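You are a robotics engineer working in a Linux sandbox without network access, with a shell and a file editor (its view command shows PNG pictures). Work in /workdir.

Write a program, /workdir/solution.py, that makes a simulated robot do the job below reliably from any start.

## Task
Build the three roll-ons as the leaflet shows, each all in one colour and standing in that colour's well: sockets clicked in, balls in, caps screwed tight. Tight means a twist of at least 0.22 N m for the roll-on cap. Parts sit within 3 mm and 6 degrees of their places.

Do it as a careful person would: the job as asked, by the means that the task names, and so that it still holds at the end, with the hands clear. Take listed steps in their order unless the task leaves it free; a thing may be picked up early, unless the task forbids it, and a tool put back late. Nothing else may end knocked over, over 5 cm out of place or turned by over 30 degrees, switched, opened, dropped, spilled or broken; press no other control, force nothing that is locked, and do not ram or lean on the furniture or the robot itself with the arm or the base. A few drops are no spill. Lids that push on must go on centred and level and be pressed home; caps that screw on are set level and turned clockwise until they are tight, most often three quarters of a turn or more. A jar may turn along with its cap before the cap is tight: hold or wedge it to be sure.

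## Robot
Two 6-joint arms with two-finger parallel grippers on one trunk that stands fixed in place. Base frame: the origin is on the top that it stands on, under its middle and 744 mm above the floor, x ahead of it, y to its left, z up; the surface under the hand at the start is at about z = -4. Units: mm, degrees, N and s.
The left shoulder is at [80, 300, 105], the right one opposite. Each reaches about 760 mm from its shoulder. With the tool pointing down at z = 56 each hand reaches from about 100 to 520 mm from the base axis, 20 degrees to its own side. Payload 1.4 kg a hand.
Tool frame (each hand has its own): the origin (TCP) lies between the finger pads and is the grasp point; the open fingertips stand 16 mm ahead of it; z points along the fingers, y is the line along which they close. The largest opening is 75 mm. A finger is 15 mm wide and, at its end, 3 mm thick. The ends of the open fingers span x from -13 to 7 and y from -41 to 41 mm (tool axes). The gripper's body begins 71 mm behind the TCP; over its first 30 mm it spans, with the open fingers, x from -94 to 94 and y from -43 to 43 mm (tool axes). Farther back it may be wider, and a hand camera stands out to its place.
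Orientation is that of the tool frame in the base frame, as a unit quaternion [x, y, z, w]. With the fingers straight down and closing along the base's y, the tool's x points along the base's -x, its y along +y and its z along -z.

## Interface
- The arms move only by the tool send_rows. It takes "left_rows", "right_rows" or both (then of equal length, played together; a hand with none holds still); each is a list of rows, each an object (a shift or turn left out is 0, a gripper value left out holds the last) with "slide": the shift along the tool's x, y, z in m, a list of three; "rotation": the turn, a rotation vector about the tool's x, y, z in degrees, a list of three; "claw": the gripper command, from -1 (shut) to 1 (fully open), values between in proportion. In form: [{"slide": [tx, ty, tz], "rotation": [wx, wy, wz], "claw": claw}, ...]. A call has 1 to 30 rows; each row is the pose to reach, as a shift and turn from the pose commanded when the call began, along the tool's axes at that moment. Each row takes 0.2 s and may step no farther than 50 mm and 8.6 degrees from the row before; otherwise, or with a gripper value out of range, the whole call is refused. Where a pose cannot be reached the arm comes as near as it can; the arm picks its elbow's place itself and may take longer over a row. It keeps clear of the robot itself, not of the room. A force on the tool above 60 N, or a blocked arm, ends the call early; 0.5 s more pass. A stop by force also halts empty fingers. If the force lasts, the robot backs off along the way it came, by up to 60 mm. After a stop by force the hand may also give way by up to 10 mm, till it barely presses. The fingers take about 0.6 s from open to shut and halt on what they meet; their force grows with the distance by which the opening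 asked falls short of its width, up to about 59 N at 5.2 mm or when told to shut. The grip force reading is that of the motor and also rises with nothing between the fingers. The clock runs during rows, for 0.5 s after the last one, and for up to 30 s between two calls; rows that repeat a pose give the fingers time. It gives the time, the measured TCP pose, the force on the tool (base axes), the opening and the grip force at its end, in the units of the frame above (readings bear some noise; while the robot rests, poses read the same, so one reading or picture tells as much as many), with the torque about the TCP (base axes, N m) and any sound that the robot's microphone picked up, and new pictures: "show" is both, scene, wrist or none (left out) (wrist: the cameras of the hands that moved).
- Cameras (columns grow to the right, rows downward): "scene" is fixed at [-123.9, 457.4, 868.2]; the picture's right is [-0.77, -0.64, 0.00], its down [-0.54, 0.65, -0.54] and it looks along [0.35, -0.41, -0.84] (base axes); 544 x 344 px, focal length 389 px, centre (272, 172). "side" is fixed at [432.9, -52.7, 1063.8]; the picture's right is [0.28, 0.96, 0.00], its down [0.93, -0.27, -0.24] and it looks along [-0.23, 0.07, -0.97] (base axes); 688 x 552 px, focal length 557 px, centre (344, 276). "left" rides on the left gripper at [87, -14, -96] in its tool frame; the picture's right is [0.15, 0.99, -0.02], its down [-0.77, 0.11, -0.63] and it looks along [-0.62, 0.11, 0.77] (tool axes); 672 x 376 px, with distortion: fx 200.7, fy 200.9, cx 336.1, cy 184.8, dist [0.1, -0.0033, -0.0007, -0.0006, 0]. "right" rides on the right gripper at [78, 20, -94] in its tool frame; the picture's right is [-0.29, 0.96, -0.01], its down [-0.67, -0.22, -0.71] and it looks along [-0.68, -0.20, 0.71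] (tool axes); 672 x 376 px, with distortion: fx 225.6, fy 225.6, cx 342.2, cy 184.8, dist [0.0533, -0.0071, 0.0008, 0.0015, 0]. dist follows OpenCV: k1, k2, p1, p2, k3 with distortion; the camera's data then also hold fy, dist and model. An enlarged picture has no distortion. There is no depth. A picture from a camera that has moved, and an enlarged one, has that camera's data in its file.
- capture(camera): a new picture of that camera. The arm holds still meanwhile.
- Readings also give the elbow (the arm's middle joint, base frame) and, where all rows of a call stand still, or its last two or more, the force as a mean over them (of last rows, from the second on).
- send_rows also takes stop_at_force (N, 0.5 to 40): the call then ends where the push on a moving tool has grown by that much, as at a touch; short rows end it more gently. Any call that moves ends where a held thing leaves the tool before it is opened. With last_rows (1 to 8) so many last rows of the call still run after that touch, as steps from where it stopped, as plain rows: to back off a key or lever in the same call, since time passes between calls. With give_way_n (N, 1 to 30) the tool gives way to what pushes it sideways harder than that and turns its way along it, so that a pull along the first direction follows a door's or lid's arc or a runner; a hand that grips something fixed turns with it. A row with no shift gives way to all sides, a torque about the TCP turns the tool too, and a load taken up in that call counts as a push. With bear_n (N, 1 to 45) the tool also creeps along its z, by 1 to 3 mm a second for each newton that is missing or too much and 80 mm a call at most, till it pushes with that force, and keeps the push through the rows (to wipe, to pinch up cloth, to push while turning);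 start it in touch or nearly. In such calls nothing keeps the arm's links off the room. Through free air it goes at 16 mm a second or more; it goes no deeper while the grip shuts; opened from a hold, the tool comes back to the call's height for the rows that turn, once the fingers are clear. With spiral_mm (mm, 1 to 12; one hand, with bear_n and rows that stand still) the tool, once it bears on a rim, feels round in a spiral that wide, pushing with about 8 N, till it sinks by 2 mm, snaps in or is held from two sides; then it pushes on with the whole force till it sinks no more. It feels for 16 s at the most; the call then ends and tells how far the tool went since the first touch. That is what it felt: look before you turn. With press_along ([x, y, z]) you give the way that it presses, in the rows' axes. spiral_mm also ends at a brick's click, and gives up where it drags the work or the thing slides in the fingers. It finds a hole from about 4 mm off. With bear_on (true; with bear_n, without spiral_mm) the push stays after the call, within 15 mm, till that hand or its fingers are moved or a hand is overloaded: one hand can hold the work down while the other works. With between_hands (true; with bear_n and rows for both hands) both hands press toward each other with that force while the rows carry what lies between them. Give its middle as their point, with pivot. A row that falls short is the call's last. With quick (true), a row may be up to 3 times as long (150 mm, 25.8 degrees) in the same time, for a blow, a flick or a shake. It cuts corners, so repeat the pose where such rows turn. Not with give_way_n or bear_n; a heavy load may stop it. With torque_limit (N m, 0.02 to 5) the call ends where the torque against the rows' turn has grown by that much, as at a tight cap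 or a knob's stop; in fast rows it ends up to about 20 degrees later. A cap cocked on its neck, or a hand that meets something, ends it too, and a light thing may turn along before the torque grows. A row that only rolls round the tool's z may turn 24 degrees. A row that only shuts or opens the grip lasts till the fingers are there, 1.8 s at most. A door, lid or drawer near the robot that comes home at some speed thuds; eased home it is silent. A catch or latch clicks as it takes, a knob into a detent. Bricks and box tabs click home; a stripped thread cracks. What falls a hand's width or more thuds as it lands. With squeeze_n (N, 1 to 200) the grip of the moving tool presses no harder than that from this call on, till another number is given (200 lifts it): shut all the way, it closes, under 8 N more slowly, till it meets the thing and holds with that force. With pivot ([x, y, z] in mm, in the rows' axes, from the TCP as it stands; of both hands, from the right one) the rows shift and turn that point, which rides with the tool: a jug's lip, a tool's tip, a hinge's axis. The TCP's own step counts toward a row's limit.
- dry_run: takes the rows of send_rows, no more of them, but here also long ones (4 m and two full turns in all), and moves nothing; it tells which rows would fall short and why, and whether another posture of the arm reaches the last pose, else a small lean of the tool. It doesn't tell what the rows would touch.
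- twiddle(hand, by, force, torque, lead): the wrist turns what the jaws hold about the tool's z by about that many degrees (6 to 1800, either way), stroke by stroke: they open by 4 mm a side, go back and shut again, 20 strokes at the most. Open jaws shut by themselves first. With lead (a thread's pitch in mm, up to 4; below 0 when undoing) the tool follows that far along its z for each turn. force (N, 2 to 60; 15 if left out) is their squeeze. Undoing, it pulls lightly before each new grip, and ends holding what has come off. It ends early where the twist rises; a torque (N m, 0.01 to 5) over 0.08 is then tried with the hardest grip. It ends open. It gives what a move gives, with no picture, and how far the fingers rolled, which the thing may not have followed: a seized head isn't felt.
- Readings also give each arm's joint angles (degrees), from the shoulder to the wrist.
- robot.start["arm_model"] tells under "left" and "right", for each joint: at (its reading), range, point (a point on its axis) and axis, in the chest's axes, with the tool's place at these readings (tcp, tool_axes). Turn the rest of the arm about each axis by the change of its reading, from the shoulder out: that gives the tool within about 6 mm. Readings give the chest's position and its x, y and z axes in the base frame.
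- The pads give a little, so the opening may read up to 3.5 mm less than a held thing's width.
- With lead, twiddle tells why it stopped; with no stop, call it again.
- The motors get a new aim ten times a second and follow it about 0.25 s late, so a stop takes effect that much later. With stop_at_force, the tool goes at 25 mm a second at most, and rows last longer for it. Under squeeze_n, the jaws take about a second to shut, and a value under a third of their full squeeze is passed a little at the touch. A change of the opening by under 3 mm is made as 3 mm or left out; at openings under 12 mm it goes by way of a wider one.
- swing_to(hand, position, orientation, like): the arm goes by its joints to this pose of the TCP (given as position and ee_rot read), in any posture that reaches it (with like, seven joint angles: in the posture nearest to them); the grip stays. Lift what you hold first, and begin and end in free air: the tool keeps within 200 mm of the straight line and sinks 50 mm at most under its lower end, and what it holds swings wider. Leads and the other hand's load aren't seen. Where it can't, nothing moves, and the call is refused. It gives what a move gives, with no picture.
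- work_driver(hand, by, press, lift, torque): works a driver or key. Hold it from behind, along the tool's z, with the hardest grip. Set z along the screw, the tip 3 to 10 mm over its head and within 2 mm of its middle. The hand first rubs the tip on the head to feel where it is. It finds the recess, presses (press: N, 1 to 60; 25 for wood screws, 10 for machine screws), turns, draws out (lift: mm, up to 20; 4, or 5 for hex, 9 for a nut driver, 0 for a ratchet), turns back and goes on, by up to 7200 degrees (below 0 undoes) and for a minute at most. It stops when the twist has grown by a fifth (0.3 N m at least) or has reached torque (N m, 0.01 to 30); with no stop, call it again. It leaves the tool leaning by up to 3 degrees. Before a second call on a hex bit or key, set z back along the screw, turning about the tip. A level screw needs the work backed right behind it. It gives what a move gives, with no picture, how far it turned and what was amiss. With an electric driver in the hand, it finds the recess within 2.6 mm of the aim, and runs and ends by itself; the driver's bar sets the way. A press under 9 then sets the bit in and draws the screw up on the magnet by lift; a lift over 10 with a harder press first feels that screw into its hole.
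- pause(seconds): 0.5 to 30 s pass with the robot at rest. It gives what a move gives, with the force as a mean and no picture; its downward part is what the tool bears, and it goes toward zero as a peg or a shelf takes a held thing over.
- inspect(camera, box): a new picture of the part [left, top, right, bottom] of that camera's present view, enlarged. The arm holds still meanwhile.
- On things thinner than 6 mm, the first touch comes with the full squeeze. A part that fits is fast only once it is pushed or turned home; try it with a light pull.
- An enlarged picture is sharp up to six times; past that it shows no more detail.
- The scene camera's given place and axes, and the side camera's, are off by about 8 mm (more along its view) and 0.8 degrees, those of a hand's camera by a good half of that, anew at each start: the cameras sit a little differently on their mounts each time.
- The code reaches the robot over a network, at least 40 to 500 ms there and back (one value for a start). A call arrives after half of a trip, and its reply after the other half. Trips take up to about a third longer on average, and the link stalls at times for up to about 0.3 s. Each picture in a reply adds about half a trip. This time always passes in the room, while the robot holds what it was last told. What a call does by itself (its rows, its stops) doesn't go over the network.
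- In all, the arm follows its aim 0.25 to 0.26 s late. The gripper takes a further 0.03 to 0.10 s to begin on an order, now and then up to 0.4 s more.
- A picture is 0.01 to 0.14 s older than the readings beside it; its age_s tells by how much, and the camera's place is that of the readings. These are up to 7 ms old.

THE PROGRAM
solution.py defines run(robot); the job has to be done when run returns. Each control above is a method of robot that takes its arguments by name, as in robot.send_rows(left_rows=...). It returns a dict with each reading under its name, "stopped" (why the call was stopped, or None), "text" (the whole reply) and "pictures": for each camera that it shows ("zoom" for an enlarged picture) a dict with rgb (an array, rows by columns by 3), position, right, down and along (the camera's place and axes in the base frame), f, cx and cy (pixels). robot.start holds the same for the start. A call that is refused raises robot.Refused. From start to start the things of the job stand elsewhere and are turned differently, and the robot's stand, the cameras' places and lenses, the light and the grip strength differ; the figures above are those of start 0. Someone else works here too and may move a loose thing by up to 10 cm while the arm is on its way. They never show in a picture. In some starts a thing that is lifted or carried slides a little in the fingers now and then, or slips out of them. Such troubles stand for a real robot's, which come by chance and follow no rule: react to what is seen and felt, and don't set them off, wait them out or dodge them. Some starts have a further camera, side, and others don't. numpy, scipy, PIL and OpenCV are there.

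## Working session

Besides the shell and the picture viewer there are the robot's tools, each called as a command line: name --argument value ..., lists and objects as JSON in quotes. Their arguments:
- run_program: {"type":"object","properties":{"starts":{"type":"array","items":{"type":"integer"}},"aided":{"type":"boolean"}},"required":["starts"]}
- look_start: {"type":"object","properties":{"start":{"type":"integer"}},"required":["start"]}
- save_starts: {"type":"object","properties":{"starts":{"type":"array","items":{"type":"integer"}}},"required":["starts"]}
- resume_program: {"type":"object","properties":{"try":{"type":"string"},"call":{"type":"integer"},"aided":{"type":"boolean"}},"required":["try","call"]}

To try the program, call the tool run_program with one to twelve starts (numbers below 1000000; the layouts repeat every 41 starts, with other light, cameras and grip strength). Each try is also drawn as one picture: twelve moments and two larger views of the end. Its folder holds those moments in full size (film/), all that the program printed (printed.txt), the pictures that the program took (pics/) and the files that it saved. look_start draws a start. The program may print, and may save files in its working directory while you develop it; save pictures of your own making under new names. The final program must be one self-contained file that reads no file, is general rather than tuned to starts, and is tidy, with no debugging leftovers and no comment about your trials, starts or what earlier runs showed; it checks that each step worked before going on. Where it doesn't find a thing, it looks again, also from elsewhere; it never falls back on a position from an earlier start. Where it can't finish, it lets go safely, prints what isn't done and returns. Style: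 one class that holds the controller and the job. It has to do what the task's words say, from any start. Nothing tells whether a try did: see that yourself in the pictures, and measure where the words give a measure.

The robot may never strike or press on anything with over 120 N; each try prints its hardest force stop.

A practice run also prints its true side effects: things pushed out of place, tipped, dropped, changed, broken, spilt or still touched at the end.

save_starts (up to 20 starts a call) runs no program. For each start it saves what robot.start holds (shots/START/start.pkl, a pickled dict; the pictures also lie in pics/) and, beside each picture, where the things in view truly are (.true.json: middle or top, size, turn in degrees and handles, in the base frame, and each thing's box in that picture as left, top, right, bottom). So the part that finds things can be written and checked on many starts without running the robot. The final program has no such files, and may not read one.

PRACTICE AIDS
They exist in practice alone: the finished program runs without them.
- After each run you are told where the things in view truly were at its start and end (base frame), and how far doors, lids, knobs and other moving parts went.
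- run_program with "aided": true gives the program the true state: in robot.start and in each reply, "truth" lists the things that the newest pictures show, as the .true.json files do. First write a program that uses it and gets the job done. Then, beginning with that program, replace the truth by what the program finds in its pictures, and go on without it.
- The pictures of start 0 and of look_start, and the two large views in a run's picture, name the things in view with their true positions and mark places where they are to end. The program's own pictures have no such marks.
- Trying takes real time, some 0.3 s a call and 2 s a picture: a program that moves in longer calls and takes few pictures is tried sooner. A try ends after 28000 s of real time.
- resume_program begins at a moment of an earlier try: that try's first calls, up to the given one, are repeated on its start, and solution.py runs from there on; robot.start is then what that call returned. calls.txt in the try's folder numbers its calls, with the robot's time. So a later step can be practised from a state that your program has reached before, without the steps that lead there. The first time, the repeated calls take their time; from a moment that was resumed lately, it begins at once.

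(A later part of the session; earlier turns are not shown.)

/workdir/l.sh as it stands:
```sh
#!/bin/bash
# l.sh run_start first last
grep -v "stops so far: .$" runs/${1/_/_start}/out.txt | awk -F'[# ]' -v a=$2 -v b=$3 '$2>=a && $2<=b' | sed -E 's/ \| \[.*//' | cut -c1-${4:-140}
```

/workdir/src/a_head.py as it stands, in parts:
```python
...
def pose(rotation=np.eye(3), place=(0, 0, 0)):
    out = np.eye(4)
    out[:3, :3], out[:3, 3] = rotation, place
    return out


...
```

run_program --starts '[1,28,2,22,26,29,3,11,19,21,37,39]' --aided true

```text
start 1: the program ran to its end; ended at 925 s after 593 calls; force stops 0; side effects: none; picture: runs/023_start1/film.png
truly, at the start (base frame, mm): marble holder middle [356.0, 54.0, 4.0], turned -154.0 degrees; roll-on bottle middle [392.0, 252.0, 25.0], turned -160.0 degrees; roller ball middle [307.0, -166.0, 9.0], turned 3.0 degrees; roll-on bottle middle [377.0, 374.0, 25.0], turned 115.0 degrees; roller ball middle [315.0, -249.0, 9.0], turned -144.0 degrees; roll-on bottle middle [350.0, 457.0, 25.0], turned 90.0 degrees; roller ball middle [341.0, -313.0, 9.0], turned 6.0 degrees; ball socket middle [265.0, 360.0, 6.0], turned 37.0 degrees; roll-on cap middle [433.0, -304.0, 16.0], turned -54.0 degrees; ball socket middle [225.0, 452.0, 6.0], turned -7.0 degrees; roll-on cap middle [442.0, -237.0, 16.0], turned -12.0 degrees; ball socket middle [270.0, 276.0, 6.0], turned -67.0 degrees; roll-on cap middle [422.0, -179.0, 16.0], turned 106.0 degrees; parts tray middle [376.0, -243.0, -2.0], turned -85.0 degrees; parts tray middle [313.0, 361.0, -2.0], turned -89.0 degrees; roll-on set leaflet middle [597.0, 79.0, 123.0], turned -85.0 degrees
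truly, at the end (base frame, mm): marble holder middle [355.0, 52.0, 4.0], turned -154.0 degrees; roll-on bottle middle [419.0, 84.0, 29.0], turned -146.0 degrees; roller ball middle [419.0, 84.0, 71.0], turned 80.0 degrees; roll-on bottle middle [354.0, 52.0, 29.0], turned -179.0 degrees; roller ball middle [354.0, 52.0, 72.0], turned -47.0 degrees; roll-on bottle middle [292.0, 21.0, 29.0], turned 67.0 degrees; roller ball middle [292.0, 21.0, 71.0], turned 103.0 degrees; ball socket middle [419.0, 84.0, 63.0], turned 103.0 degrees; roll-on cap middle [419.0, 84.0, 69.0], turned -178.0 degrees; ball socket middle [354.0, 52.0, 63.0], turned -45.0 degrees; roll-on cap middle [354.0, 52.0, 69.0], turned -59.0 degrees; ball socket middle [292.0, 21.0, 63.0], turned -41.0 degrees; roll-on cap middle [292.0, 21.0, 69.0], turned 17.0 degrees; parts tray middle [313.0, 361.0, -2.0], turned -89.0 degrees; parts tray middle [376.0, -243.0, -2.0], turned -85.0 degrees

start 28: the program ran to its end; ended at 1070 s after 655 calls; force stops 0; side effects: none; picture: runs/023_start28/film.png
truly, at the start (base frame, mm): marble holder middle [445.0, 60.0, 9.0], turned -55.0 degrees; roll-on bottle middle [373.0, 247.0, 32.0], turned -145.0 degrees; roller ball middle [241.0, -233.0, 15.0], turned -124.0 degrees; roll-on bottle middle [411.0, -325.0, 32.0], turned -111.0 degrees; roller ball middle [279.0, -287.0, 15.0], turned -159.0 degrees; roll-on bottle middle [375.0, 416.0, 32.0], turned -166.0 degrees; roller ball middle [303.0, -364.0, 15.0], turned -166.0 degrees; ball socket middle [222.0, 299.0, 11.0], turned -17.0 degrees; roll-on cap middle [382.0, -158.0, 21.0], turned -106.0 degrees; ball socket middle [229.0, 385.0, 11.0], turned 54.0 degrees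; roll-on cap middle [359.0, 352.0, 21.0], turned -35.0 degrees; ball socket middle [211.0, 244.0, 11.0], turned -87.0 degrees; roll-on cap middle [414.0, -225.0, 21.0], turned -172.0 degrees; parts tray middle [339.0, -269.0, 2.0], turned -73.0 degrees; parts tray middle [293.0, 330.0, 2.0], turned -86.0 degrees; roll-on set leaflet middle [658.0, 75.0, 127.0], turned -88.0 degrees
truly, at the end (base frame, mm): marble holder middle [444.0, 60.0, 9.0], turned -56.0 degrees; roll-on bottle middle [400.0, 123.0, 36.0], turned -134.0 degrees; roller ball middle [444.0, 60.0, 81.0], turned -31.0 degrees; roll-on bottle middle [444.0, 60.0, 36.0], turned -15.0 degrees; roller ball middle [400.0, 123.0, 82.0], turned -82.0 degrees; roll-on bottle middle [487.0, -3.0, 36.0], turned 177.0 degrees; roller ball middle [487.0, -4.0, 82.0], turned -48.0 degrees; ball socket middle [400.0, 123.0, 73.0], turned -30.0 degrees; roll-on cap middle [400.0, 123.0, 79.0], turned 169.0 degrees; ball socket middle [444.0, 60.0, 73.0], turned 14.0 degrees; roll-on cap middle [444.0, 60.0, 79.0], turned -155.0 degrees; ball socket middle [487.0, -3.0, 73.0], turned 25.0 degrees; roll-on cap middle [487.0, -3.0, 79.0], turned 176.0 degrees; parts tray middle [293.0, 330.0, 2.0], turned -86.0 degrees; parts tray middle [339.0, -269.0, 2.0], turned -73.0 degrees

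start 2: the program ran to its end; ended at 1411 s after 790 calls; force stops 0; side effects: none; picture: runs/023_start2/film.png
truly, at the start (base frame, mm): marble holder middle [395.0, -84.0, 10.0], turned 94.0 degrees; roll-on bottle middle [451.0, -472.0, 34.0], turned 70.0 degrees; roller ball middle [304.0, -329.0, 16.0], turned -24.0 degrees; roll-on bottle middle [328.0, 325.0, 34.0], turned -152.0 degrees; roller ball middle [346.0, -397.0, 16.0], turned 53.0 degrees; roll-on bottle middle [410.0, 170.0, 34.0], turned -101.0 degrees; roller ball middle [361.0, -484.0, 16.0], turned -163.0 degrees; ball socket middle [251.0, 219.0, 11.0], turned 168.0 degrees; roll-on cap middle [417.0, -395.0, 23.0], turned -86.0 degrees; ball socket middle [228.0, 294.0, 11.0], turned 4.0 degrees; roll-on cap middle [382.0, 258.0, 23.0], turned -45.0 degrees; ball socket middle [302.0, 141.0, 11.0], turned -33.0 degrees; roll-on cap middle [399.0, -312.0, 23.0], turned -175.0 degrees; parts tray middle [317.0, 229.0, 1.0], turned -73.0 degrees; parts tray middle [374.0, -393.0, 1.0], turned -78.0 degrees; roll-on set leaflet middle [678.0, -108.0, 127.0], turned -88.0 degrees
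truly, at the end (base frame, mm): marble holder middle [395.0, -84.0, 10.0], turned 94.0 degrees; roll-on bottle middle [400.0, -165.0, 39.0], turned 152.0 degrees; roller ball middle [400.0, -165.0, 87.0], turned 72.0 degrees; roll-on bottle middle [396.0, -85.0, 39.0], turned -153.0 degrees; roller ball middle [396.0, -85.0, 87.0], turned 144.0 degrees; roll-on bottle middle [389.0, -3.0, 39.0], turned -114.0 degrees; roller ball middle [389.0, -3.0, 87.0], turned -64.0 degrees; ball socket middle [400.0, -165.0, 79.0], turned -128.0 degrees; roll-on cap middle [400.0, -165.0, 86.0], turned -96.0 degrees; ball socket middle [396.0, -85.0, 79.0], turned -50.0 degrees; roll-on cap middle [396.0, -85.0, 86.0], turned 169.0 degrees; ball socket middle [389.0, -3.0, 79.0], turned -28.0 degrees; roll-on cap middle [389.0, -3.0, 86.0], turned 138.0 degrees; parts tray middle [317.0, 229.0, 1.0], turned -73.0 degrees; parts tray middle [374.0, -393.0, 1.0], turned -78.0 degrees

start 22: the program ran to its end; ended at 1248 s after 772 calls; force stops 0; side effects: rollons cap blue is still touched; picture: runs/023_start22/film.png
truly, at the start (base frame, mm): marble holder middle [430.0, 64.0, 12.0], turned 53.0 degrees; roll-on bottle middle [377.0, 430.0, 35.0], turned 21.0 degrees; roller ball middle [294.0, -205.0, 18.0], turned 101.0 degrees; roll-on bottle middle [394.0, -301.0, 35.0], turned -21.0 degrees; roller ball middle [284.0, -283.0, 18.0], turned -42.0 degrees; roll-on bottle middle [444.0, -217.0, 35.0], turned -54.0 degrees; roller ball middle [274.0, -361.0, 18.0], turned -105.0 degrees; ball socket middle [265.0, 298.0, 14.0], turned -95.0 degrees; roll-on cap middle [387.0, -394.0, 24.0], turned 122.0 degrees; ball socket middle [243.0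, 359.0, 14.0], turned -93.0 degrees; roll-on cap middle [378.0, 365.0, 24.0], turned -70.0 degrees; ball socket middle [260.0, 436.0, 14.0], turned 130.0 degrees; roll-on cap middle [380.0, 292.0, 24.0], turned -144.0 degrees; parts tray middle [349.0, -291.0, 5.0], turned -97.0 degrees; parts tray middle [325.0, 367.0, 5.0], turned -92.0 degrees; roll-on set leaflet middle [661.0, 1.0, 130.0], turned -87.0 degrees
truly, at the end (base frame, mm): marble holder middle [431.0, 64.0, 12.0], turned 53.0 degrees; roll-on bottle middle [384.0, 3.0, 39.0], turned -33.0 degrees; roller ball middle [476.0, 121.0, 149.0], turned 176.0 degrees; roll-on bottle middle [431.0, 64.0, 39.0], turned 65.0 degrees; roller ball middle [384.0, 3.0, 84.0], turned 36.0 degrees; roll-on bottle middle [480.0, 119.0, 102.0], turned 30.0 degrees; roller ball middle [431.0, 64.0, 84.0], turned -4.0 degrees; ball socket middle [384.0, 3.0, 76.0], turned -171.0 degrees; roll-on cap middle [384.0, 3.0, 82.0], turned 127.0 degrees; ball socket middle [431.0, 64.0, 76.0], turned -98.0 degrees; roll-on cap middle [431.0, 64.0, 82.0], turned -167.0 degrees; roll-on cap middle [476.0, 121.0, 151.0], turned -16.0 degrees; parts tray middle [349.0, -291.0, 5.0], turned -97.0 degrees; roll-on set leaflet middle [661.0, 1.0, 130.0], turned -87.0 degrees; parts tray middle [325.0, 367.0, 5.0], turned -92.0 degrees

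start 26: the program ran to its end; ended at 1426 s after 739 calls; force stops 0; side effects: none; picture: runs/023_start26/film.png
truly, at the start (base frame, mm): marble holder middle [376.0, 132.0, 10.0], turned 71.0 degrees; roll-on bottle middle [408.0, -114.0, 32.0], turned -130.0 degrees; roller ball middle [292.0, -120.0, 16.0], turned 52.0 degrees; roll-on bottle middle [390.0, 352.0, 32.0], turned 86.0 degrees; roller ball middle [309.0, -205.0, 16.0], turned -147.0 degrees; roll-on bottle middle [365.0, 445.0, 32.0], turned 121.0 degrees; roller ball middle [326.0, -290.0, 16.0], turned 158.0 degrees; ball socket middle [261.0, 431.0, 12.0], turned 159.0 degrees; roll-on cap middle [355.0, 520.0, 22.0], turned -128.0 degrees; ball socket middle [296.0, 351.0, 12.0], turned -71.0 degrees; roll-on cap middle [397.0, -188.0, 22.0], turned 51.0 degrees; ball socket middle [224.0, 485.0, 12.0], turned -155.0 degrees; roll-on cap middle [427.0, -268.0, 22.0], turned -92.0 degrees; parts tray middle [309.0, 444.0, 4.0], turned -71.0 degrees; parts tray middle [364.0, -194.0, 4.0], turned -79.0 degrees
truly, at the end (base frame, mm): marble holder middle [420.0, 121.0, 10.0], turned 98.0 degrees; roll-on bottle middle [429.0, 51.0, 36.0], turned 120.0 degrees; roller ball middle [412.0, 191.0, 78.0], turned 121.0 degrees; roll-on bottle middle [372.0, 344.0, 32.0], turned 89.0 degrees; roller ball middle [429.0, 51.0, 78.0], turned -23.0 degrees; roll-on bottle middle [411.0, 191.0, 36.0], turned 121.0 degrees; roller ball middle [372.0, 344.0, 74.0], turned -171.0 degrees; ball socket middle [429.0, 51.0, 70.0], turned 180.0 degrees; roll-on cap middle [429.0, 51.0, 76.0], turned 45.0 degrees; ball socket middle [372.0, 344.0, 66.0], turned -135.0 degrees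; roll-on cap middle [372.0, 344.0, 78.0], turned 63.0 degrees; ball socket middle [411.0, 191.0, 70.0], turned 167.0 degrees; roll-on cap middle [427.0, -268.0, 22.0], turned -92.0 degrees; parts tray middle [308.0, 444.0, 4.0], turned -71.0 degrees; parts tray middle [364.0, -194.0, 4.0], turned -79.0 degrees

start 29: the program ran to its end; ended at 1251 s after 711 calls; force stops 0; side effects: none; picture: runs/023_start29/film.png
truly, at the start (base frame, mm): marble holder middle [314.0, 248.0, 12.0], turned -173.0 degrees; roll-on bottle middle [309.0, 426.0, 36.0], turned 46.0 degrees; roller ball middle [277.0, -45.0, 18.0], turned 146.0 degrees; roll-on bottle middle [295.0, 553.0, 36.0], turned 92.0 degrees; roller ball middle [303.0, -128.0, 18.0], turned -32.0 degrees; roll-on bottle middle [393.0, -85.0, 36.0], turned -12.0 degrees; roller ball middle [321.0, -236.0, 18.0], turned 148.0 degrees; ball socket middle [148.0, 613.0, 14.0], turned -179.0 degrees; roll-on cap middle [395.0, -22.0, 25.0], turned 15.0 degrees; ball socket middle [172.0, 499.0, 14.0], turned -8.0 degrees; roll-on cap middle [423.0, -185.0, 25.0], turned 92.0 degrees; ball socket middle [180.0, 405.0, 14.0], turned -10.0 degrees; roll-on cap middle [265.0, 626.0, 25.0], turned -95.0 degrees; parts tray middle [359.0, -110.0, 5.0], turned -72.0 degrees; roll-on set leaflet middle [614.0, 168.0, 130.0], turned -84.0 degrees; parts tray middle [227.0, 525.0, 5.0], turned -82.0 degrees
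truly, at the end (base frame, mm): marble holder middle [220.0, 195.0, 37.0], turned 73.0 degrees; roll-on bottle middle [298.0, 406.0, 34.0], turned -10.0 degrees; roller ball middle [301.0, 451.0, 26.0], turned 171.0 degrees; roll-on bottle middle [283.0, 129.0, 20.0], turned 170.0 degrees; roller ball middle [291.0, 175.0, 20.0], turned -172.0 degrees; roll-on bottle middle [273.0, 262.0, 35.0], turned -112.0 degrees; roller ball middle [319.0, 250.0, 30.0], turned 102.0 degrees; ball socket middle [301.0, 443.0, 28.0], turned -164.0 degrees; roll-on cap middle [301.0, 450.0, 27.0], turned -17.0 degrees; ball socket middle [289.0, 166.0, 20.0], turned 170.0 degrees; roll-on cap middle [335.0, 479.0, 26.0], turned 126.0 degrees; ball socket middle [310.0, 252.0, 31.0], turned 34.0 degrees; roll-on cap middle [262.0, 630.0, 25.0], turned -94.0 degrees; parts tray middle [225.0, 529.0, 5.0], turned -81.0 degrees; parts tray middle [359.0, -110.0, 5.0], turned -72.0 degrees

start 3: the program ran to its end; ended at 1334 s after 782 calls; force stops 0; side effects: rollons cap blue is still touched; picture: runs/023_start3/film.png
truly, at the start (base frame, mm): marble holder middle [393.0, 52.0, 13.0], turned 94.0 degrees; roll-on bottle middle [335.0, 454.0, 35.0], turned 121.0 degrees; roller ball middle [238.0, -198.0, 19.0], turned 8.0 degrees; roll-on bottle middle [365.0, -173.0, 35.0], turned -33.0 degrees; roller ball middle [247.0, -276.0, 19.0], turned -84.0 degrees; roll-on bottle middle [372.0, 294.0, 35.0], turned 45.0 degrees; roller ball middle [255.0, -355.0, 19.0], turned -168.0 degrees; roll-on cap middle [361.0, 386.0, 25.0], turned 56.0 degrees; ball socket middle [246.0, 308.0, 15.0], turned -12.0 degrees; roll-on cap middle [368.0, -338.0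, 25.0], turned 132.0 degrees; roll-on cap middle [338.0, -266.0, 25.0], turned 45.0 degrees; parts tray middle [305.0, -270.0, 7.0], turned -84.0 degrees; parts tray middle [292.0, 381.0, 7.0], turned -79.0 degrees; roll-on set leaflet middle [603.0, -12.0, 133.0], turned -91.0 degrees
truly, at the end (base frame, mm): marble holder middle [390.0, 48.0, 13.0], turned 94.0 degrees; roll-on bottle middle [395.0, -22.0, 38.0], turned 174.0 degrees; roll-on bottle middle [390.0, 48.0, 38.0], turned 124.0 degrees; roll-on bottle middle [212.0, 322.0, 98.0], turned 117.0 degrees; roll-on cap middle [395.0, -22.0, 79.0], turned 141.0 degrees; roll-on cap middle [390.0, 48.0, 79.0], turned 10.0 degrees; roll-on cap middle [218.0, 323.0, 145.0], turned 175.0 degrees; parts tray middle [292.0, 381.0, 7.0], turned -79.0 degrees; parts tray middle [305.0, -270.0, 7.0], turned -84.0 degrees

start 11: the program ran to its end; ended at 1178 s after 720 calls; force stops 0; side effects: rollons cap blue is still touched; picture: runs/023_start11/film.png
truly, at the start (base frame, mm): marble holder middle [426.0, 42.0, 9.0], turned 64.0 degrees; roll-on bottle middle [401.0, -200.0, 31.0], turned -34.0 degrees; roller ball middle [273.0, -161.0, 15.0], turned -89.0 degrees; roll-on bottle middle [370.0, -280.0, 31.0], turned -81.0 degrees; roller ball middle [260.0, -238.0, 15.0], turned 139.0 degrees; roll-on bottle middle [413.0, 310.0, 31.0], turned 159.0 degrees; roller ball middle [246.0, -315.0, 15.0], turned 113.0 degrees; ball socket middle [342.0, 479.0, 11.0], turned -38.0 degrees; roll-on cap middle [428.0, 376.0, 21.0], turned 48.0 degrees; ball socket middle [330.0, 394.0, 11.0], turned 49.0 degrees; roll-on cap middle [441.0, 441.0, 21.0], turned -118.0 degrees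; ball socket middle [310.0, 331.0, 11.0], turned -41.0 degrees; roll-on cap middle [351.0, -340.0, 21.0], turned 85.0 degrees; parts tray middle [382.0, 389.0, 3.0], turned -98.0 degrees; parts tray middle [322.0, -249.0, 3.0], turned -100.0 degrees; roll-on set leaflet middle [645.0, 8.0, 128.0], turned -97.0 degrees
truly, at the end (base frame, mm): marble holder middle [425.0, 42.0, 9.0], turned 64.0 degrees; roll-on bottle middle [394.0, -23.0, 35.0], turned 42.0 degrees; roller ball middle [414.0, 310.0, 75.0], turned -160.0 degrees; roll-on bottle middle [414.0, 310.0, 31.0], turned -59.0 degrees; roller ball middle [394.0, -23.0, 79.0], turned -145.0 degrees; roll-on bottle middle [223.0, 328.0, 93.0], turned 143.0 degrees; roller ball middle [228.0, 330.0, 136.0], turned -131.0 degrees; ball socket middle [394.0, -23.0, 70.0], turned 43.0 degrees; roll-on cap middle [394.0, -23.0, 76.0], turned 162.0 degrees; ball socket middle [414.0, 310.0, 68.0], turned -17.0 degrees; roll-on cap middle [414.0, 310.0, 75.0], turned 5.0 degrees; ball socket middle [228.0, 329.0, 128.0], turned 39.0 degrees; roll-on cap middle [229.0, 330.0, 140.0], turned 176.0 degrees; parts tray middle [382.0, 389.0, 3.0], turned -98.0 degrees; parts tray middle [322.0, -249.0, 3.0], turned -100.0 degrees

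start 19: the program ran to its end; ended at 981 s after 636 calls; force stops 0; side effects: none; picture: runs/023_start19/film.png
truly, at the start (base frame, mm): marble holder middle [391.0, 49.0, 13.0], turned 144.0 degrees; roll-on bottle middle [445.0, -150.0, 36.0], turned -23.0 degrees; roller ball middle [343.0, -131.0, 19.0], turned 140.0 degrees; roll-on bottle middle [454.0, -295.0, 36.0], turned 159.0 degrees; roller ball middle [329.0, -238.0, 19.0], turned -12.0 degrees; roll-on bottle middle [434.0, 345.0, 36.0], turned -137.0 degrees; roller ball middle [330.0, -321.0, 19.0], turned 164.0 degrees; ball socket middle [321.0, 372.0, 15.0], turned -127.0 degrees; roll-on cap middle [463.0, 292.0, 26.0], turned 16.0 degrees; ball socket middle [338.0, 271.0, 15.0], turned -1.0 degrees; roll-on cap middle [452.0, -214.0, 26.0], turned -32.0 degrees; ball socket middle [324.0, 433.0, 15.0], turned -147.0 degrees; roll-on cap middle [467.0, 425.0, 26.0], turned 53.0 degrees; parts tray middle [391.0, -237.0, 6.0], turned -90.0 degrees; parts tray middle [387.0, 363.0, 6.0], turned -90.0 degrees; roll-on set leaflet middle [640.0, 64.0, 132.0], turned -90.0 degrees
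truly, at the end (base frame, mm): marble holder middle [391.0, 49.0, 13.0], turned 144.0 degrees; roll-on bottle middle [454.0, 4.0, 40.0], turned -17.0 degrees; roller ball middle [328.0, 94.0, 86.0], turned -160.0 degrees; roll-on bottle middle [391.0, 49.0, 40.0], turned 127.0 degrees; roller ball middle [453.0, 4.0, 86.0], turned 46.0 degrees; roll-on bottle middle [329.0, 94.0, 40.0], turned -86.0 degrees; roller ball middle [391.0, 49.0, 86.0], turned -118.0 degrees; ball socket middle [454.0, 4.0, 77.0], turned -159.0 degrees; roll-on cap middle [454.0, 4.0, 84.0], turned -105.0 degrees; ball socket middle [391.0, 49.0, 77.0], turned 72.0 degrees; roll-on cap middle [391.0, 49.0, 84.0], turned -122.0 degrees; ball socket middle [329.0, 94.0, 77.0], turned -176.0 degrees; roll-on cap middle [329.0, 94.0, 84.0], turned -87.0 degrees; parts tray middle [387.0, 363.0, 6.0], turned -90.0 degrees; parts tray middle [391.0, -237.0, 6.0], turned -90.0 degrees

start 21: the program ran to its end; ended at 1162 s after 677 calls; force stops 0; side effects: none; picture: runs/023_start21/film.png
truly, at the start (base frame, mm): marble holder middle [383.0, -107.0, 7.0], turned -169.0 degrees; roll-on bottle middle [424.0, 258.0, 29.0], turned 179.0 degrees; roller ball middle [300.0, -243.0, 13.0], turned 168.0 degrees; roll-on bottle middle [441.0, 172.0, 29.0], turned 130.0 degrees; roller ball middle [297.0, -324.0, 13.0], turned 152.0 degrees; roll-on bottle middle [435.0, 343.0, 29.0], turned -131.0 degrees; roller ball middle [295.0, -404.0, 13.0], turned -60.0 degrees; ball socket middle [314.0, 259.0, 9.0], turned 139.0 degrees; roll-on cap middle [431.0, -416.0, 19.0], turned -15.0 degrees; ball socket middle [285.0, 367.0, 9.0], turned -85.0 degrees; roll-on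 cap middle [427.0, -341.0, 19.0], turned -59.0 degrees; ball socket middle [320.0, 208.0, 9.0], turned 129.0 degrees; roll-on cap middle [436.0, -223.0, 19.0], turned -134.0 degrees; parts tray middle [369.0, 278.0, 1.0], turned -93.0 degrees; parts tray middle [359.0, -326.0, 1.0], turned -92.0 degrees; roll-on set leaflet middle [619.0, -34.0, 127.0], turned -92.0 degrees
truly, at the end (base frame, mm): marble holder middle [381.0, -108.0, 7.0], turned -169.0 degrees; roll-on bottle middle [452.0, -95.0, 32.0], turned 179.0 degrees; roller ball middle [382.0, -108.0, 75.0], turned -126.0 degrees; roll-on bottle middle [382.0, -108.0, 32.0], turned 158.0 degrees; roller ball middle [452.0, -95.0, 74.0], turned -137.0 degrees; roll-on bottle middle [311.0, -120.0, 32.0], turned -151.0 degrees; roller ball middle [311.0, -120.0, 74.0], turned 61.0 degrees; ball socket middle [452.0, -95.0, 67.0], turned 171.0 degrees; roll-on cap middle [452.0, -95.0, 73.0], turned -139.0 degrees; ball socket middle [382.0, -108.0, 67.0], turned -119.0 degrees; roll-on cap middle [382.0, -108.0, 73.0], turned 152.0 degrees; ball socket middle [311.0, -120.0, 67.0], turned 150.0 degrees; roll-on cap middle [311.0, -120.0, 73.0], turned 63.0 degrees; parts tray middle [359.0, -326.0, 1.0], turned -92.0 degrees; parts tray middle [369.0, 278.0, 1.0], turned -93.0 degrees

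start 37: the program ran to its end; ended at 1227 s after 787 calls; force stops 0; side effects: none; picture: runs/023_start37/film.png
truly, at the start (base frame, mm): marble holder middle [423.0, 76.0, 10.0], turned -125.0 degrees; roll-on bottle middle [465.0, 445.0, 33.0], turned -63.0 degrees; roller ball middle [232.0, -146.0, 16.0], turned -41.0 degrees; roll-on bottle middle [350.0, -300.0, 33.0], turned -174.0 degrees; roller ball middle [227.0, -227.0, 16.0], turned 107.0 degrees; roll-on bottle middle [417.0, 265.0, 33.0], turned 148.0 degrees; roller ball middle [222.0, -308.0, 16.0], turned -40.0 degrees; ball socket middle [275.0, 346.0, 12.0], turned 91.0 degrees; roll-on cap middle [451.0, 366.0, 23.0], turned -88.0 degrees; ball socket middle [289.0, 395.0, 12.0], turned 156.0 degrees; roll-on cap middle [357.0, -214.0, 23.0], turned 42.0 degrees; ball socket middle [305.0, 480.0, 12.0], turned -131.0 degrees; roll-on cap middle [383.0, -155.0, 23.0], turned 46.0 degrees; parts tray middle [367.0, 382.0, 4.0], turned -104.0 degrees; parts tray middle [291.0, -231.0, 4.0], turned -94.0 degrees; roll-on set leaflet middle [656.0, 89.0, 129.0], turned -94.0 degrees
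truly, at the end (base frame, mm): marble holder middle [423.0, 76.0, 10.0], turned -125.0 degrees; roll-on bottle middle [466.0, 137.0, 37.0], turned -92.0 degrees; roller ball middle [423.0, 77.0, 82.0], turned 39.0 degrees; roll-on bottle middle [423.0, 77.0, 37.0], turned -169.0 degrees; roller ball middle [380.0, 15.0, 81.0], turned 174.0 degrees; roll-on bottle middle [380.0, 15.0, 37.0], turned 131.0 degrees; roller ball middle [466.0, 138.0, 82.0], turned 67.0 degrees; ball socket middle [466.0, 137.0, 73.0], turned 69.0 degrees; roll-on cap middle [466.0, 137.0, 80.0], turned 44.0 degrees; ball socket middle [423.0, 77.0, 73.0], turned 143.0 degrees; roll-on cap middle [423.0, 77.0, 80.0], turned -125.0 degrees; ball socket middle [380.0, 15.0, 73.0], turned 170.0 degrees; roll-on cap middle [380.0, 15.0, 80.0], turned -122.0 degrees; parts tray middle [291.0, -231.0, 4.0], turned -94.0 degrees; parts tray middle [367.0, 382.0, 4.0], turned -104.0 degrees

start 39: the program ran to its end; ended at 1276 s after 655 calls; force stops 0; side effects: none; picture: runs/023_start39/film.png
truly, at the start (base frame, mm): marble holder middle [370.0, -64.0, 12.0], turned 90.0 degrees; roll-on bottle middle [373.0, -320.0, 36.0], turned -178.0 degrees; roller ball middle [261.0, -249.0, 18.0], turned 95.0 degrees; roll-on bottle middle [428.0, 312.0, 36.0], turned -106.0 degrees; roller ball middle [236.0, -344.0, 18.0], turned -142.0 degrees; roll-on bottle middle [404.0, -256.0, 36.0], turned 174.0 degrees; roller ball middle [252.0, -402.0, 18.0], turned 59.0 degrees; ball socket middle [299.0, 229.0, 14.0], turned 144.0 degrees; roll-on cap middle [423.0, 237.0, 25.0], turned 39.0 degrees; ball socket middle [293.0, 175.0, 14.0], turned -3.0 degrees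; roll-on cap middle [367.0, -397.0, 25.0], turned -88.0 degrees; ball socket middle [345.0, 307.0, 14.0], turned 17.0 degrees; roll-on cap middle [423.0, 134.0, 25.0], turned -101.0 degrees; parts tray middle [373.0, 230.0, 4.0], turned -96.0 degrees; parts tray middle [317.0, -329.0, 4.0], turned -93.0 degrees; roll-on set leaflet middle [657.0, -45.0, 130.0], turned -99.0 degrees
truly, at the end (base frame, mm): marble holder middle [370.0, -64.0, 12.0], turned 90.0 degrees; roll-on bottle middle [330.0, -247.0, 36.0], turned -172.0 degrees; roller ball middle [369.0, 17.0, 88.0], turned 125.0 degrees; roll-on bottle middle [370.0, -64.0, 40.0], turned 158.0 degrees; roller ball middle [329.0, -247.0, 84.0], turned -78.0 degrees; roll-on bottle middle [369.0, 17.0, 40.0], turned -147.0 degrees; roller ball middle [370.0, -64.0, 88.0], turned 125.0 degrees; ball socket middle [329.0, -247.0, 76.0], turned 115.0 degrees; roll-on cap middle [330.0, -247.0, 88.0], turned -22.0 degrees; ball socket middle [370.0, -64.0, 80.0], turned -25.0 degrees; roll-on cap middle [367.0, -397.0, 25.0], turned -88.0 degrees; ball socket middle [369.0, 17.0, 80.0], turned -28.0 degrees; roll-on cap middle [423.0, 134.0, 25.0], turned -101.0 degrees; parts tray middle [317.0, -329.0, 4.0], turned -93.0 degrees; parts tray middle [373.0, 230.0, 4.0], turned -96.0 degrees
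```

```bash
cd /workdir && cat > o.sh <<'E'
#!/bin/bash
# o.sh runglob : short digest
for d in runs/$1*; do echo "== ${d#runs/} $(grep -oE "^#.*(NOT )?DONE$" $d/out.txt)"; grep -E "^#.*(ERR|TEXT)|^[A-Za-z.]*Error" $d/out.txt | sed -E 's/stops so far: [0-9]+( \| )?//' | grep -vE "heard: snap$|TEXT $|ERR [a-z_]* (stopped in|the arm fell)" | sed -E 's/ out of reach, approached as far as the arm can//; s/; the commanded pose.*//; s/^(#[0-9]+) [0-9.]+ (ERR advance|TEXT)/\1/' | cut -c1-${2:-130} | awk '{k=$0;sub(/^#[0-9]+/,"",k);gsub(/[0-9.]+/,"",k); if(k==p){printf " %s",$1}else{printf "%s%s",(NR>1?"\n":""),$0};p=k}END{if(NR)print ""}' | head -${3:-12}; done
E
./o.sh 023
```

```text
== 023_start1 #593 925.0 DONE
== 023_start11 
#508 stopped in row 12 (left hand): the torque grew by the amount asked #524 #540 #555 #570 #584 #601
#674 the blue well is not to be seen
#720 not found: blue well
SystemError: too many errors
== 023_start19 #636 980.7 DONE
== 023_start2 #790 1410.9 DONE
== 023_start21 #677 1162.3 DONE
== 023_start22 
#93 it does not go on
#141 the green socket is not to be seen
#180 not found: green socket #220 #260 #300
#636 it does not go on
#753 it sits askew
#772 the blue well is not to be seen
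SystemError: too many errors
== 023_start26 
#205 stopped in row 2 (left hand): the held thing left the tool #315
#477 the green well is not to be seen
#519 not found: green well #562 #605 #648 #691 #739
SystemError: too many errors
== 023_start28 #655 1069.9 DONE
== 023_start29 
#47 something has been moved
#421 the green well is not to be seen
#461 not found: green well #502 #543 #584 #625 #671 #711
SystemError: too many errors
== 023_start3 
#558 the blue well is not to be seen
#602 not found: blue well #647 #692 #737 #782
SystemError: too many errors
== 023_start37 #787 1227.1 DONE
#77 130.0 ERR survey not found: green socket
#297 stopped in row 6 (left hand): the held thing left the tool #312
#552 it does not go on
== 023_start39 
#37 something has been moved
#337 the pink well is not to be seen
#381 not found: pink well #426 #471 #516 #561 #611 #655
SystemError: too many errors
```

```bash
cd /workdir && ./l.sh 023_3 540 558 110; echo; ./l.sh 023_39 322 337 110; echo; ./l.sh 023_26 460 477 110; echo; ./l.sh 023_29 385 421 110 | tail -32
```

```text
#541 882.9 look r f513 gwe bwe gbo bbo gca bca
#541 882.9  off bca [0.5 0.4 6.4] tilt 1.9
#541 882.9 MARK bca real 1481 cpu 76
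#541 882.9 plan bca left 58.9 [ 8. -30.] lean 8 
#545 893.9 look l f193 pwe gwe bwe pbo gbo bbo pca gca bca
#547 896.2 look l f749 pwe gwe bwe pbo gbo bbo pca gca bca
#550 900.5  grip bca -1.6
#552 901.9 look l f756 pwe gwe pbo gbo pca gca UNSEEN bca
#554 903.9  loosen bca held 4.2
#554 903.9 look l f453 pwe gwe pbo gbo pca gca bca(6) UNSEEN bwe UNSEEN bbo UNSEEN bso UNSEEN wba gap3.70
#555 903.9  loosen bca held 1.0
#555 903.9 look l f193 pwe gwe pbo gbo pca gca bca gap0.45
#557 906.4 look l f1342 UNSEEN bwe
#558 906.4 look l f193 pwe gwe pbo gbo pca gca bca gap0.28
#558 906.4 ERR advance the blue well is not to be seen

#322 567.3 look l f473 pwe pbo pca(2) gca
#322 567.3  off pca [-0.2 -0.6 5.7] tilt 0.7
#322 567.3 MARK pca real 644 cpu 65
#322 567.3 plan pca right 62.9 [8. 0.] lean 8 
#326 579.1 look r f222 pwe gwe bwe pbo gbo bbo gso bso wba wba pca gca bca
#328 582.1 look r f673 pwe gwe pbo gbo gso pca
#329 584.7  grip pca -1.7
#331 586.3  loosen pca held 1.7
#331 586.3 look r f668 gwe gbo gso pca gap1.45
#333 592.9 look r f428 bwe bbo bso pca(2) UNSEEN pwe UNSEEN pbo UNSEEN pso UNSEEN wba gap0.31
#334 592.9  loosen pca held 1.0
#334 592.9  loosen bwe 10.1
#334 592.9 look r f222 bwe(10) bbo(10) bso(10) wba(10) pca gap0.67
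#336 596.7 look r f1121 UNSEEN pwe
#337 596.7  loosen pca held 1.0
#337 596.7 look r f222 pca gap0.52
#337 596.7 ERR advance the pink well is not to be seen

#463 852.2 look l f243 pwe gwe bwe pbo gbo bbo bso wba pca gca
#466 856.1 look l f769 gwe bwe gbo bbo bso gca
#468 860.3  grip gca -1.6
#470 861.9 look l f744 UNSEEN gca
#473 870.8  loosen gca held 1.2
#473 870.8 look l f438 pwe pbo pca gca UNSEEN gwe UNSEEN gbo UNSEEN gso UNSEEN wba gap0.80
#474 870.8 look l f243 pwe bwe pbo bbo bso wba pca gca gap0.28
#476 874.1 look l f1170 pwe pbo pca UNSEEN gwe
#477 874.1 look l f243 pwe bwe pbo bbo bso wba pca gca gap0.18
#477 874.1 ERR advance the green well is not to be seen

#386 626.0 look r f323 pwe gwe pbo gbo gso wba pca gca gap0.11
#386 626.0  off gca [ 2.9 0.3 43.2] tilt 1.8 F [-1.1 -2.4 -0.6] w 47.1
#389 629.0 look r f321 pwe gwe pbo gbo gso pca gca UNSEEN wba gap0.20
#389 629.0  off gca [ 0.2 -1.3 32.5] tilt 0.2 F [1.1 5.1 2.3] w 47.1
#394 633.5 look r f321 pwe gwe bwe pbo gbo bbo gso bso wba pca gca UNSEEN wba gap0.13
#394 633.5  off gca [ 0. -1.1 30.6] tilt 0.6 F [3.2 6.5 1.8] w 47.1
#399 638.3 look r f321 pwe gwe pbo gbo gso pca gca UNSEEN wba gap0.14
#399 638.3  off gca [-0.5 -0.2 35.5] tilt 0.3 F [-1. -5.6 -1.4] w 47.1
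#400 641.4  off gca [-0.8 0.2 6.8] tilt 0.3 F [1.5 4.8 3.1] w 47.1
#404 645.6 look r f439 pwe gwe pbo gbo pca gca(3)
#404 645.6  off gca [0.8 0.9 5.1] tilt 2.2
#404 645.6 MARK gca real 914 cpu 68
#404 645.6 plan gca left 61.9 [8. 0.] lean 8 
#408 657.9 look l f203 pwe gwe pbo gbo pca gca
#411 661.1 look l f651 pwe gwe pbo gbo pca gca
#413 664.2  grip gca -1.6
#415 665.7 look l f641 pwe pbo pca gca gap0.37
#417 670.0  loosen gca held 1.0
#417 670.0 look l f456 pwe pbo pca gca UNSEEN gwe UNSEEN gbo UNSEEN gso UNSEEN wba gap0.48
#418 670.0 look l f203 pwe bwe pbo bbo bso wba pca gca gap0.24
#420 672.2 look l f1365 UNSEEN gwe
#421 672.2 look l f203 pwe bwe pbo bbo bso wba pca gca gap0.18
#421 672.2 ERR advance the green well is not to be seen
```

```bash
cd /workdir && ./l.sh 023_11 478 541 100 | grep -v "look\|MARK"; echo; ./l.sh 023_22 84 100 110; echo; ./l.sh 023_22 626 640 110;echo;  ./l.sh 023_37 541 556 110; ./l.sh 023_37 290 297 110
```

```text
#478 781.4  off gca [-1.3 1.1 32. ] tilt 0.1 F [ 4.2 -2.1 2.6] w 43.3
#481 784.2  off gca [ 0.8 -0.2 31.7] tilt 0.4 F [-4. 2.4 -1.5] w 43.3
#482 787.2  off gca [-0.9 0.1 5.3] tilt 0.3 F [ 2.6 -2.4 1.4] w 43.1
#483 791.0  twist -70 of -70 [-2. 1.2 10.2]
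#486 794.4  loosen gbo held 1.2
#497 815.8  grip gbo -1.5
#498 815.8  loosen gbo held 1.0
#498 815.8  off gca [-0. -0. 5.1] tilt 0.3
#503 825.9  twist 113 of 129 [ 1.8 -0.3 0.7]
#507 831.1  grip gca -1.5
#508 834.3 TEXT stopped in row 12 (left hand): the torque grew by the amount asked; the commanded po
#509 835.3 ERR advance stopped in row 12 (left hand): the torque grew by the amount asked; the comma
#514 841.2  loosen gbo held 1.1
#514 841.2  off gca [-0. -0. 4.6] tilt 0.2
#519 849.7  twist 54 of 70 [0.8 0.3 0.5]
#523 854.7  grip gca -1.3
#524 862.9 TEXT stopped in row 27 (left hand): the torque grew by the amount asked; the commanded po
#525 863.8 ERR advance stopped in row 27 (left hand): the torque grew by the amount asked; the comma
#530 869.7  loosen gbo held 1.9
#530 869.7  off gca [-0. -0. 3.2] tilt 0.2
#535 881.2  twist 134 of 150 [ 1.9 -0.2 0.7]
#539 886.1  grip gca -1.3
#540 887.6 TEXT stopped in row 3 (left hand): the torque grew by the amount asked; the commanded pos
#541 888.5 ERR advance stopped in row 3 (left hand): the torque grew by the amount asked; the comman

#84 148.4  loosen bbo held 1.1
#84 148.4 look r f626 bbo gap0.71
#86 155.2 look r f396 gwe bwe gbo bbo gap0.10
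#86 155.2  off bbo [-1.4 -1. 37.7] tilt 0.4 F [3.2 1.8 0.4] w 43.0
#89 158.0 look r f429 gwe bwe gbo bbo gap0.08
#89 158.0  off bbo [-0.4 -1.1 21.6] tilt 0.4 F [ 1.6 1.3 -0.4] w 43.0
#92 160.6 look r f424 gwe bwe gbo bbo gap0.08
#92 160.6  off bbo [ 0.3 -0. 22.3] tilt 0.3 F [2.2 2. 0.2] w 43.0
#93 163.4  off bbo [ 2.2 1.8 16. ] tilt 1.6 F [2.7 2.1 4.3] w 43.0
#93 163.4 ERR advance it does not go on
#94 164.7 MARK bbo real 198 cpu 22
#96 167.7 look r f379 gwe bwe gbo bbo gap0.10
#96 167.7  off bbo [-0.8 -0.8 41.6] tilt 0.8 F [1.9 2.3 0.8] w 43.0
#99 170.5 look r f426 gwe bwe gbo bbo gap0.07
#99 170.5  off bbo [-1.1 -1.2 21.2] tilt 0.3 F [-3.4 -2.7 -1.2] w 43.0

#627 1025.2 look l f426 pwe gwe pbo gbo gso pca gca(2) bca UNSEEN wba gap0.17
#627 1025.2  off gca [-1.5 -1.9 30.5] tilt 0.5 F [ 0.8 -0.2 -0.2] w 45.4
#631 1028.9 look l f417 pwe gwe pbo gbo gso pca gca(2) bca UNSEEN wba gap0.18
#631 1028.9  off gca [ 1.2 2.2 32.8] tilt 1.1 F [ 3.8 -1.7 0.6] w 45.4
#636 1035.9  off gca [-0.3 0.2 25.9] tilt 2.6 F [ 2.3 -1.2 7.6] w 45.4
#636 1035.9 ERR advance it does not go on
#637 1037.2 MARK gca real 1260 cpu 103
#639 1039.6 look l f419 gwe gbo gso gca bca UNSEEN wba gap0.18
#639 1039.6  off gca [-3.3 3.7 47.5] tilt 2.0 F [ 0.1 -1.4 0.2] w 45.4

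#541 841.1 look r f334 pwe gwe pbo gbo gso pca gca UNSEEN wba gap0.19
#541 841.1  off gca [ 5.3 -4.4 51.6] tilt 0.7 F [-1.7 -1.8 -1. ] w 44.2
#546 846.0 look r f334 gwe gbo gso gca UNSEEN wba gap0.25
#546 846.0  off gca [ 4.7 3.7 40.4] tilt 2.0 F [ 0.8 -0.2 0.1] w 44.2
#551 850.7 look r f334 gwe gbo gso gca UNSEEN wba gap0.27
#551 850.7  off gca [-0.5 0.5 33.7] tilt 0.6 F [-4.2 -3.5 -0.9] w 44.2
#552 853.5  off gca [-0.1 0.9 25.5] tilt 2.2 F [1.1 1. 4.5] w 44.2
#552 853.5 ERR advance it does not go on
#553 854.8 MARK gca real 1297 cpu 79
#555 856.7 look r f335 gwe gbo gso gca UNSEEN wba gap0.22
#555 856.7  off gca [ 2.2 2.6 44.8] tilt 0.8 F [1. 1.5 1.4] w 44.2
#296 448.2  bear l [ 2.5 -1.1 40.4] moved [ -6.8 -1.3 -19. ] w 22.2
#297 451.2 TEXT stopped in row 6 (left hand): the held thing left the tool; the commanded pose is now the meas
```

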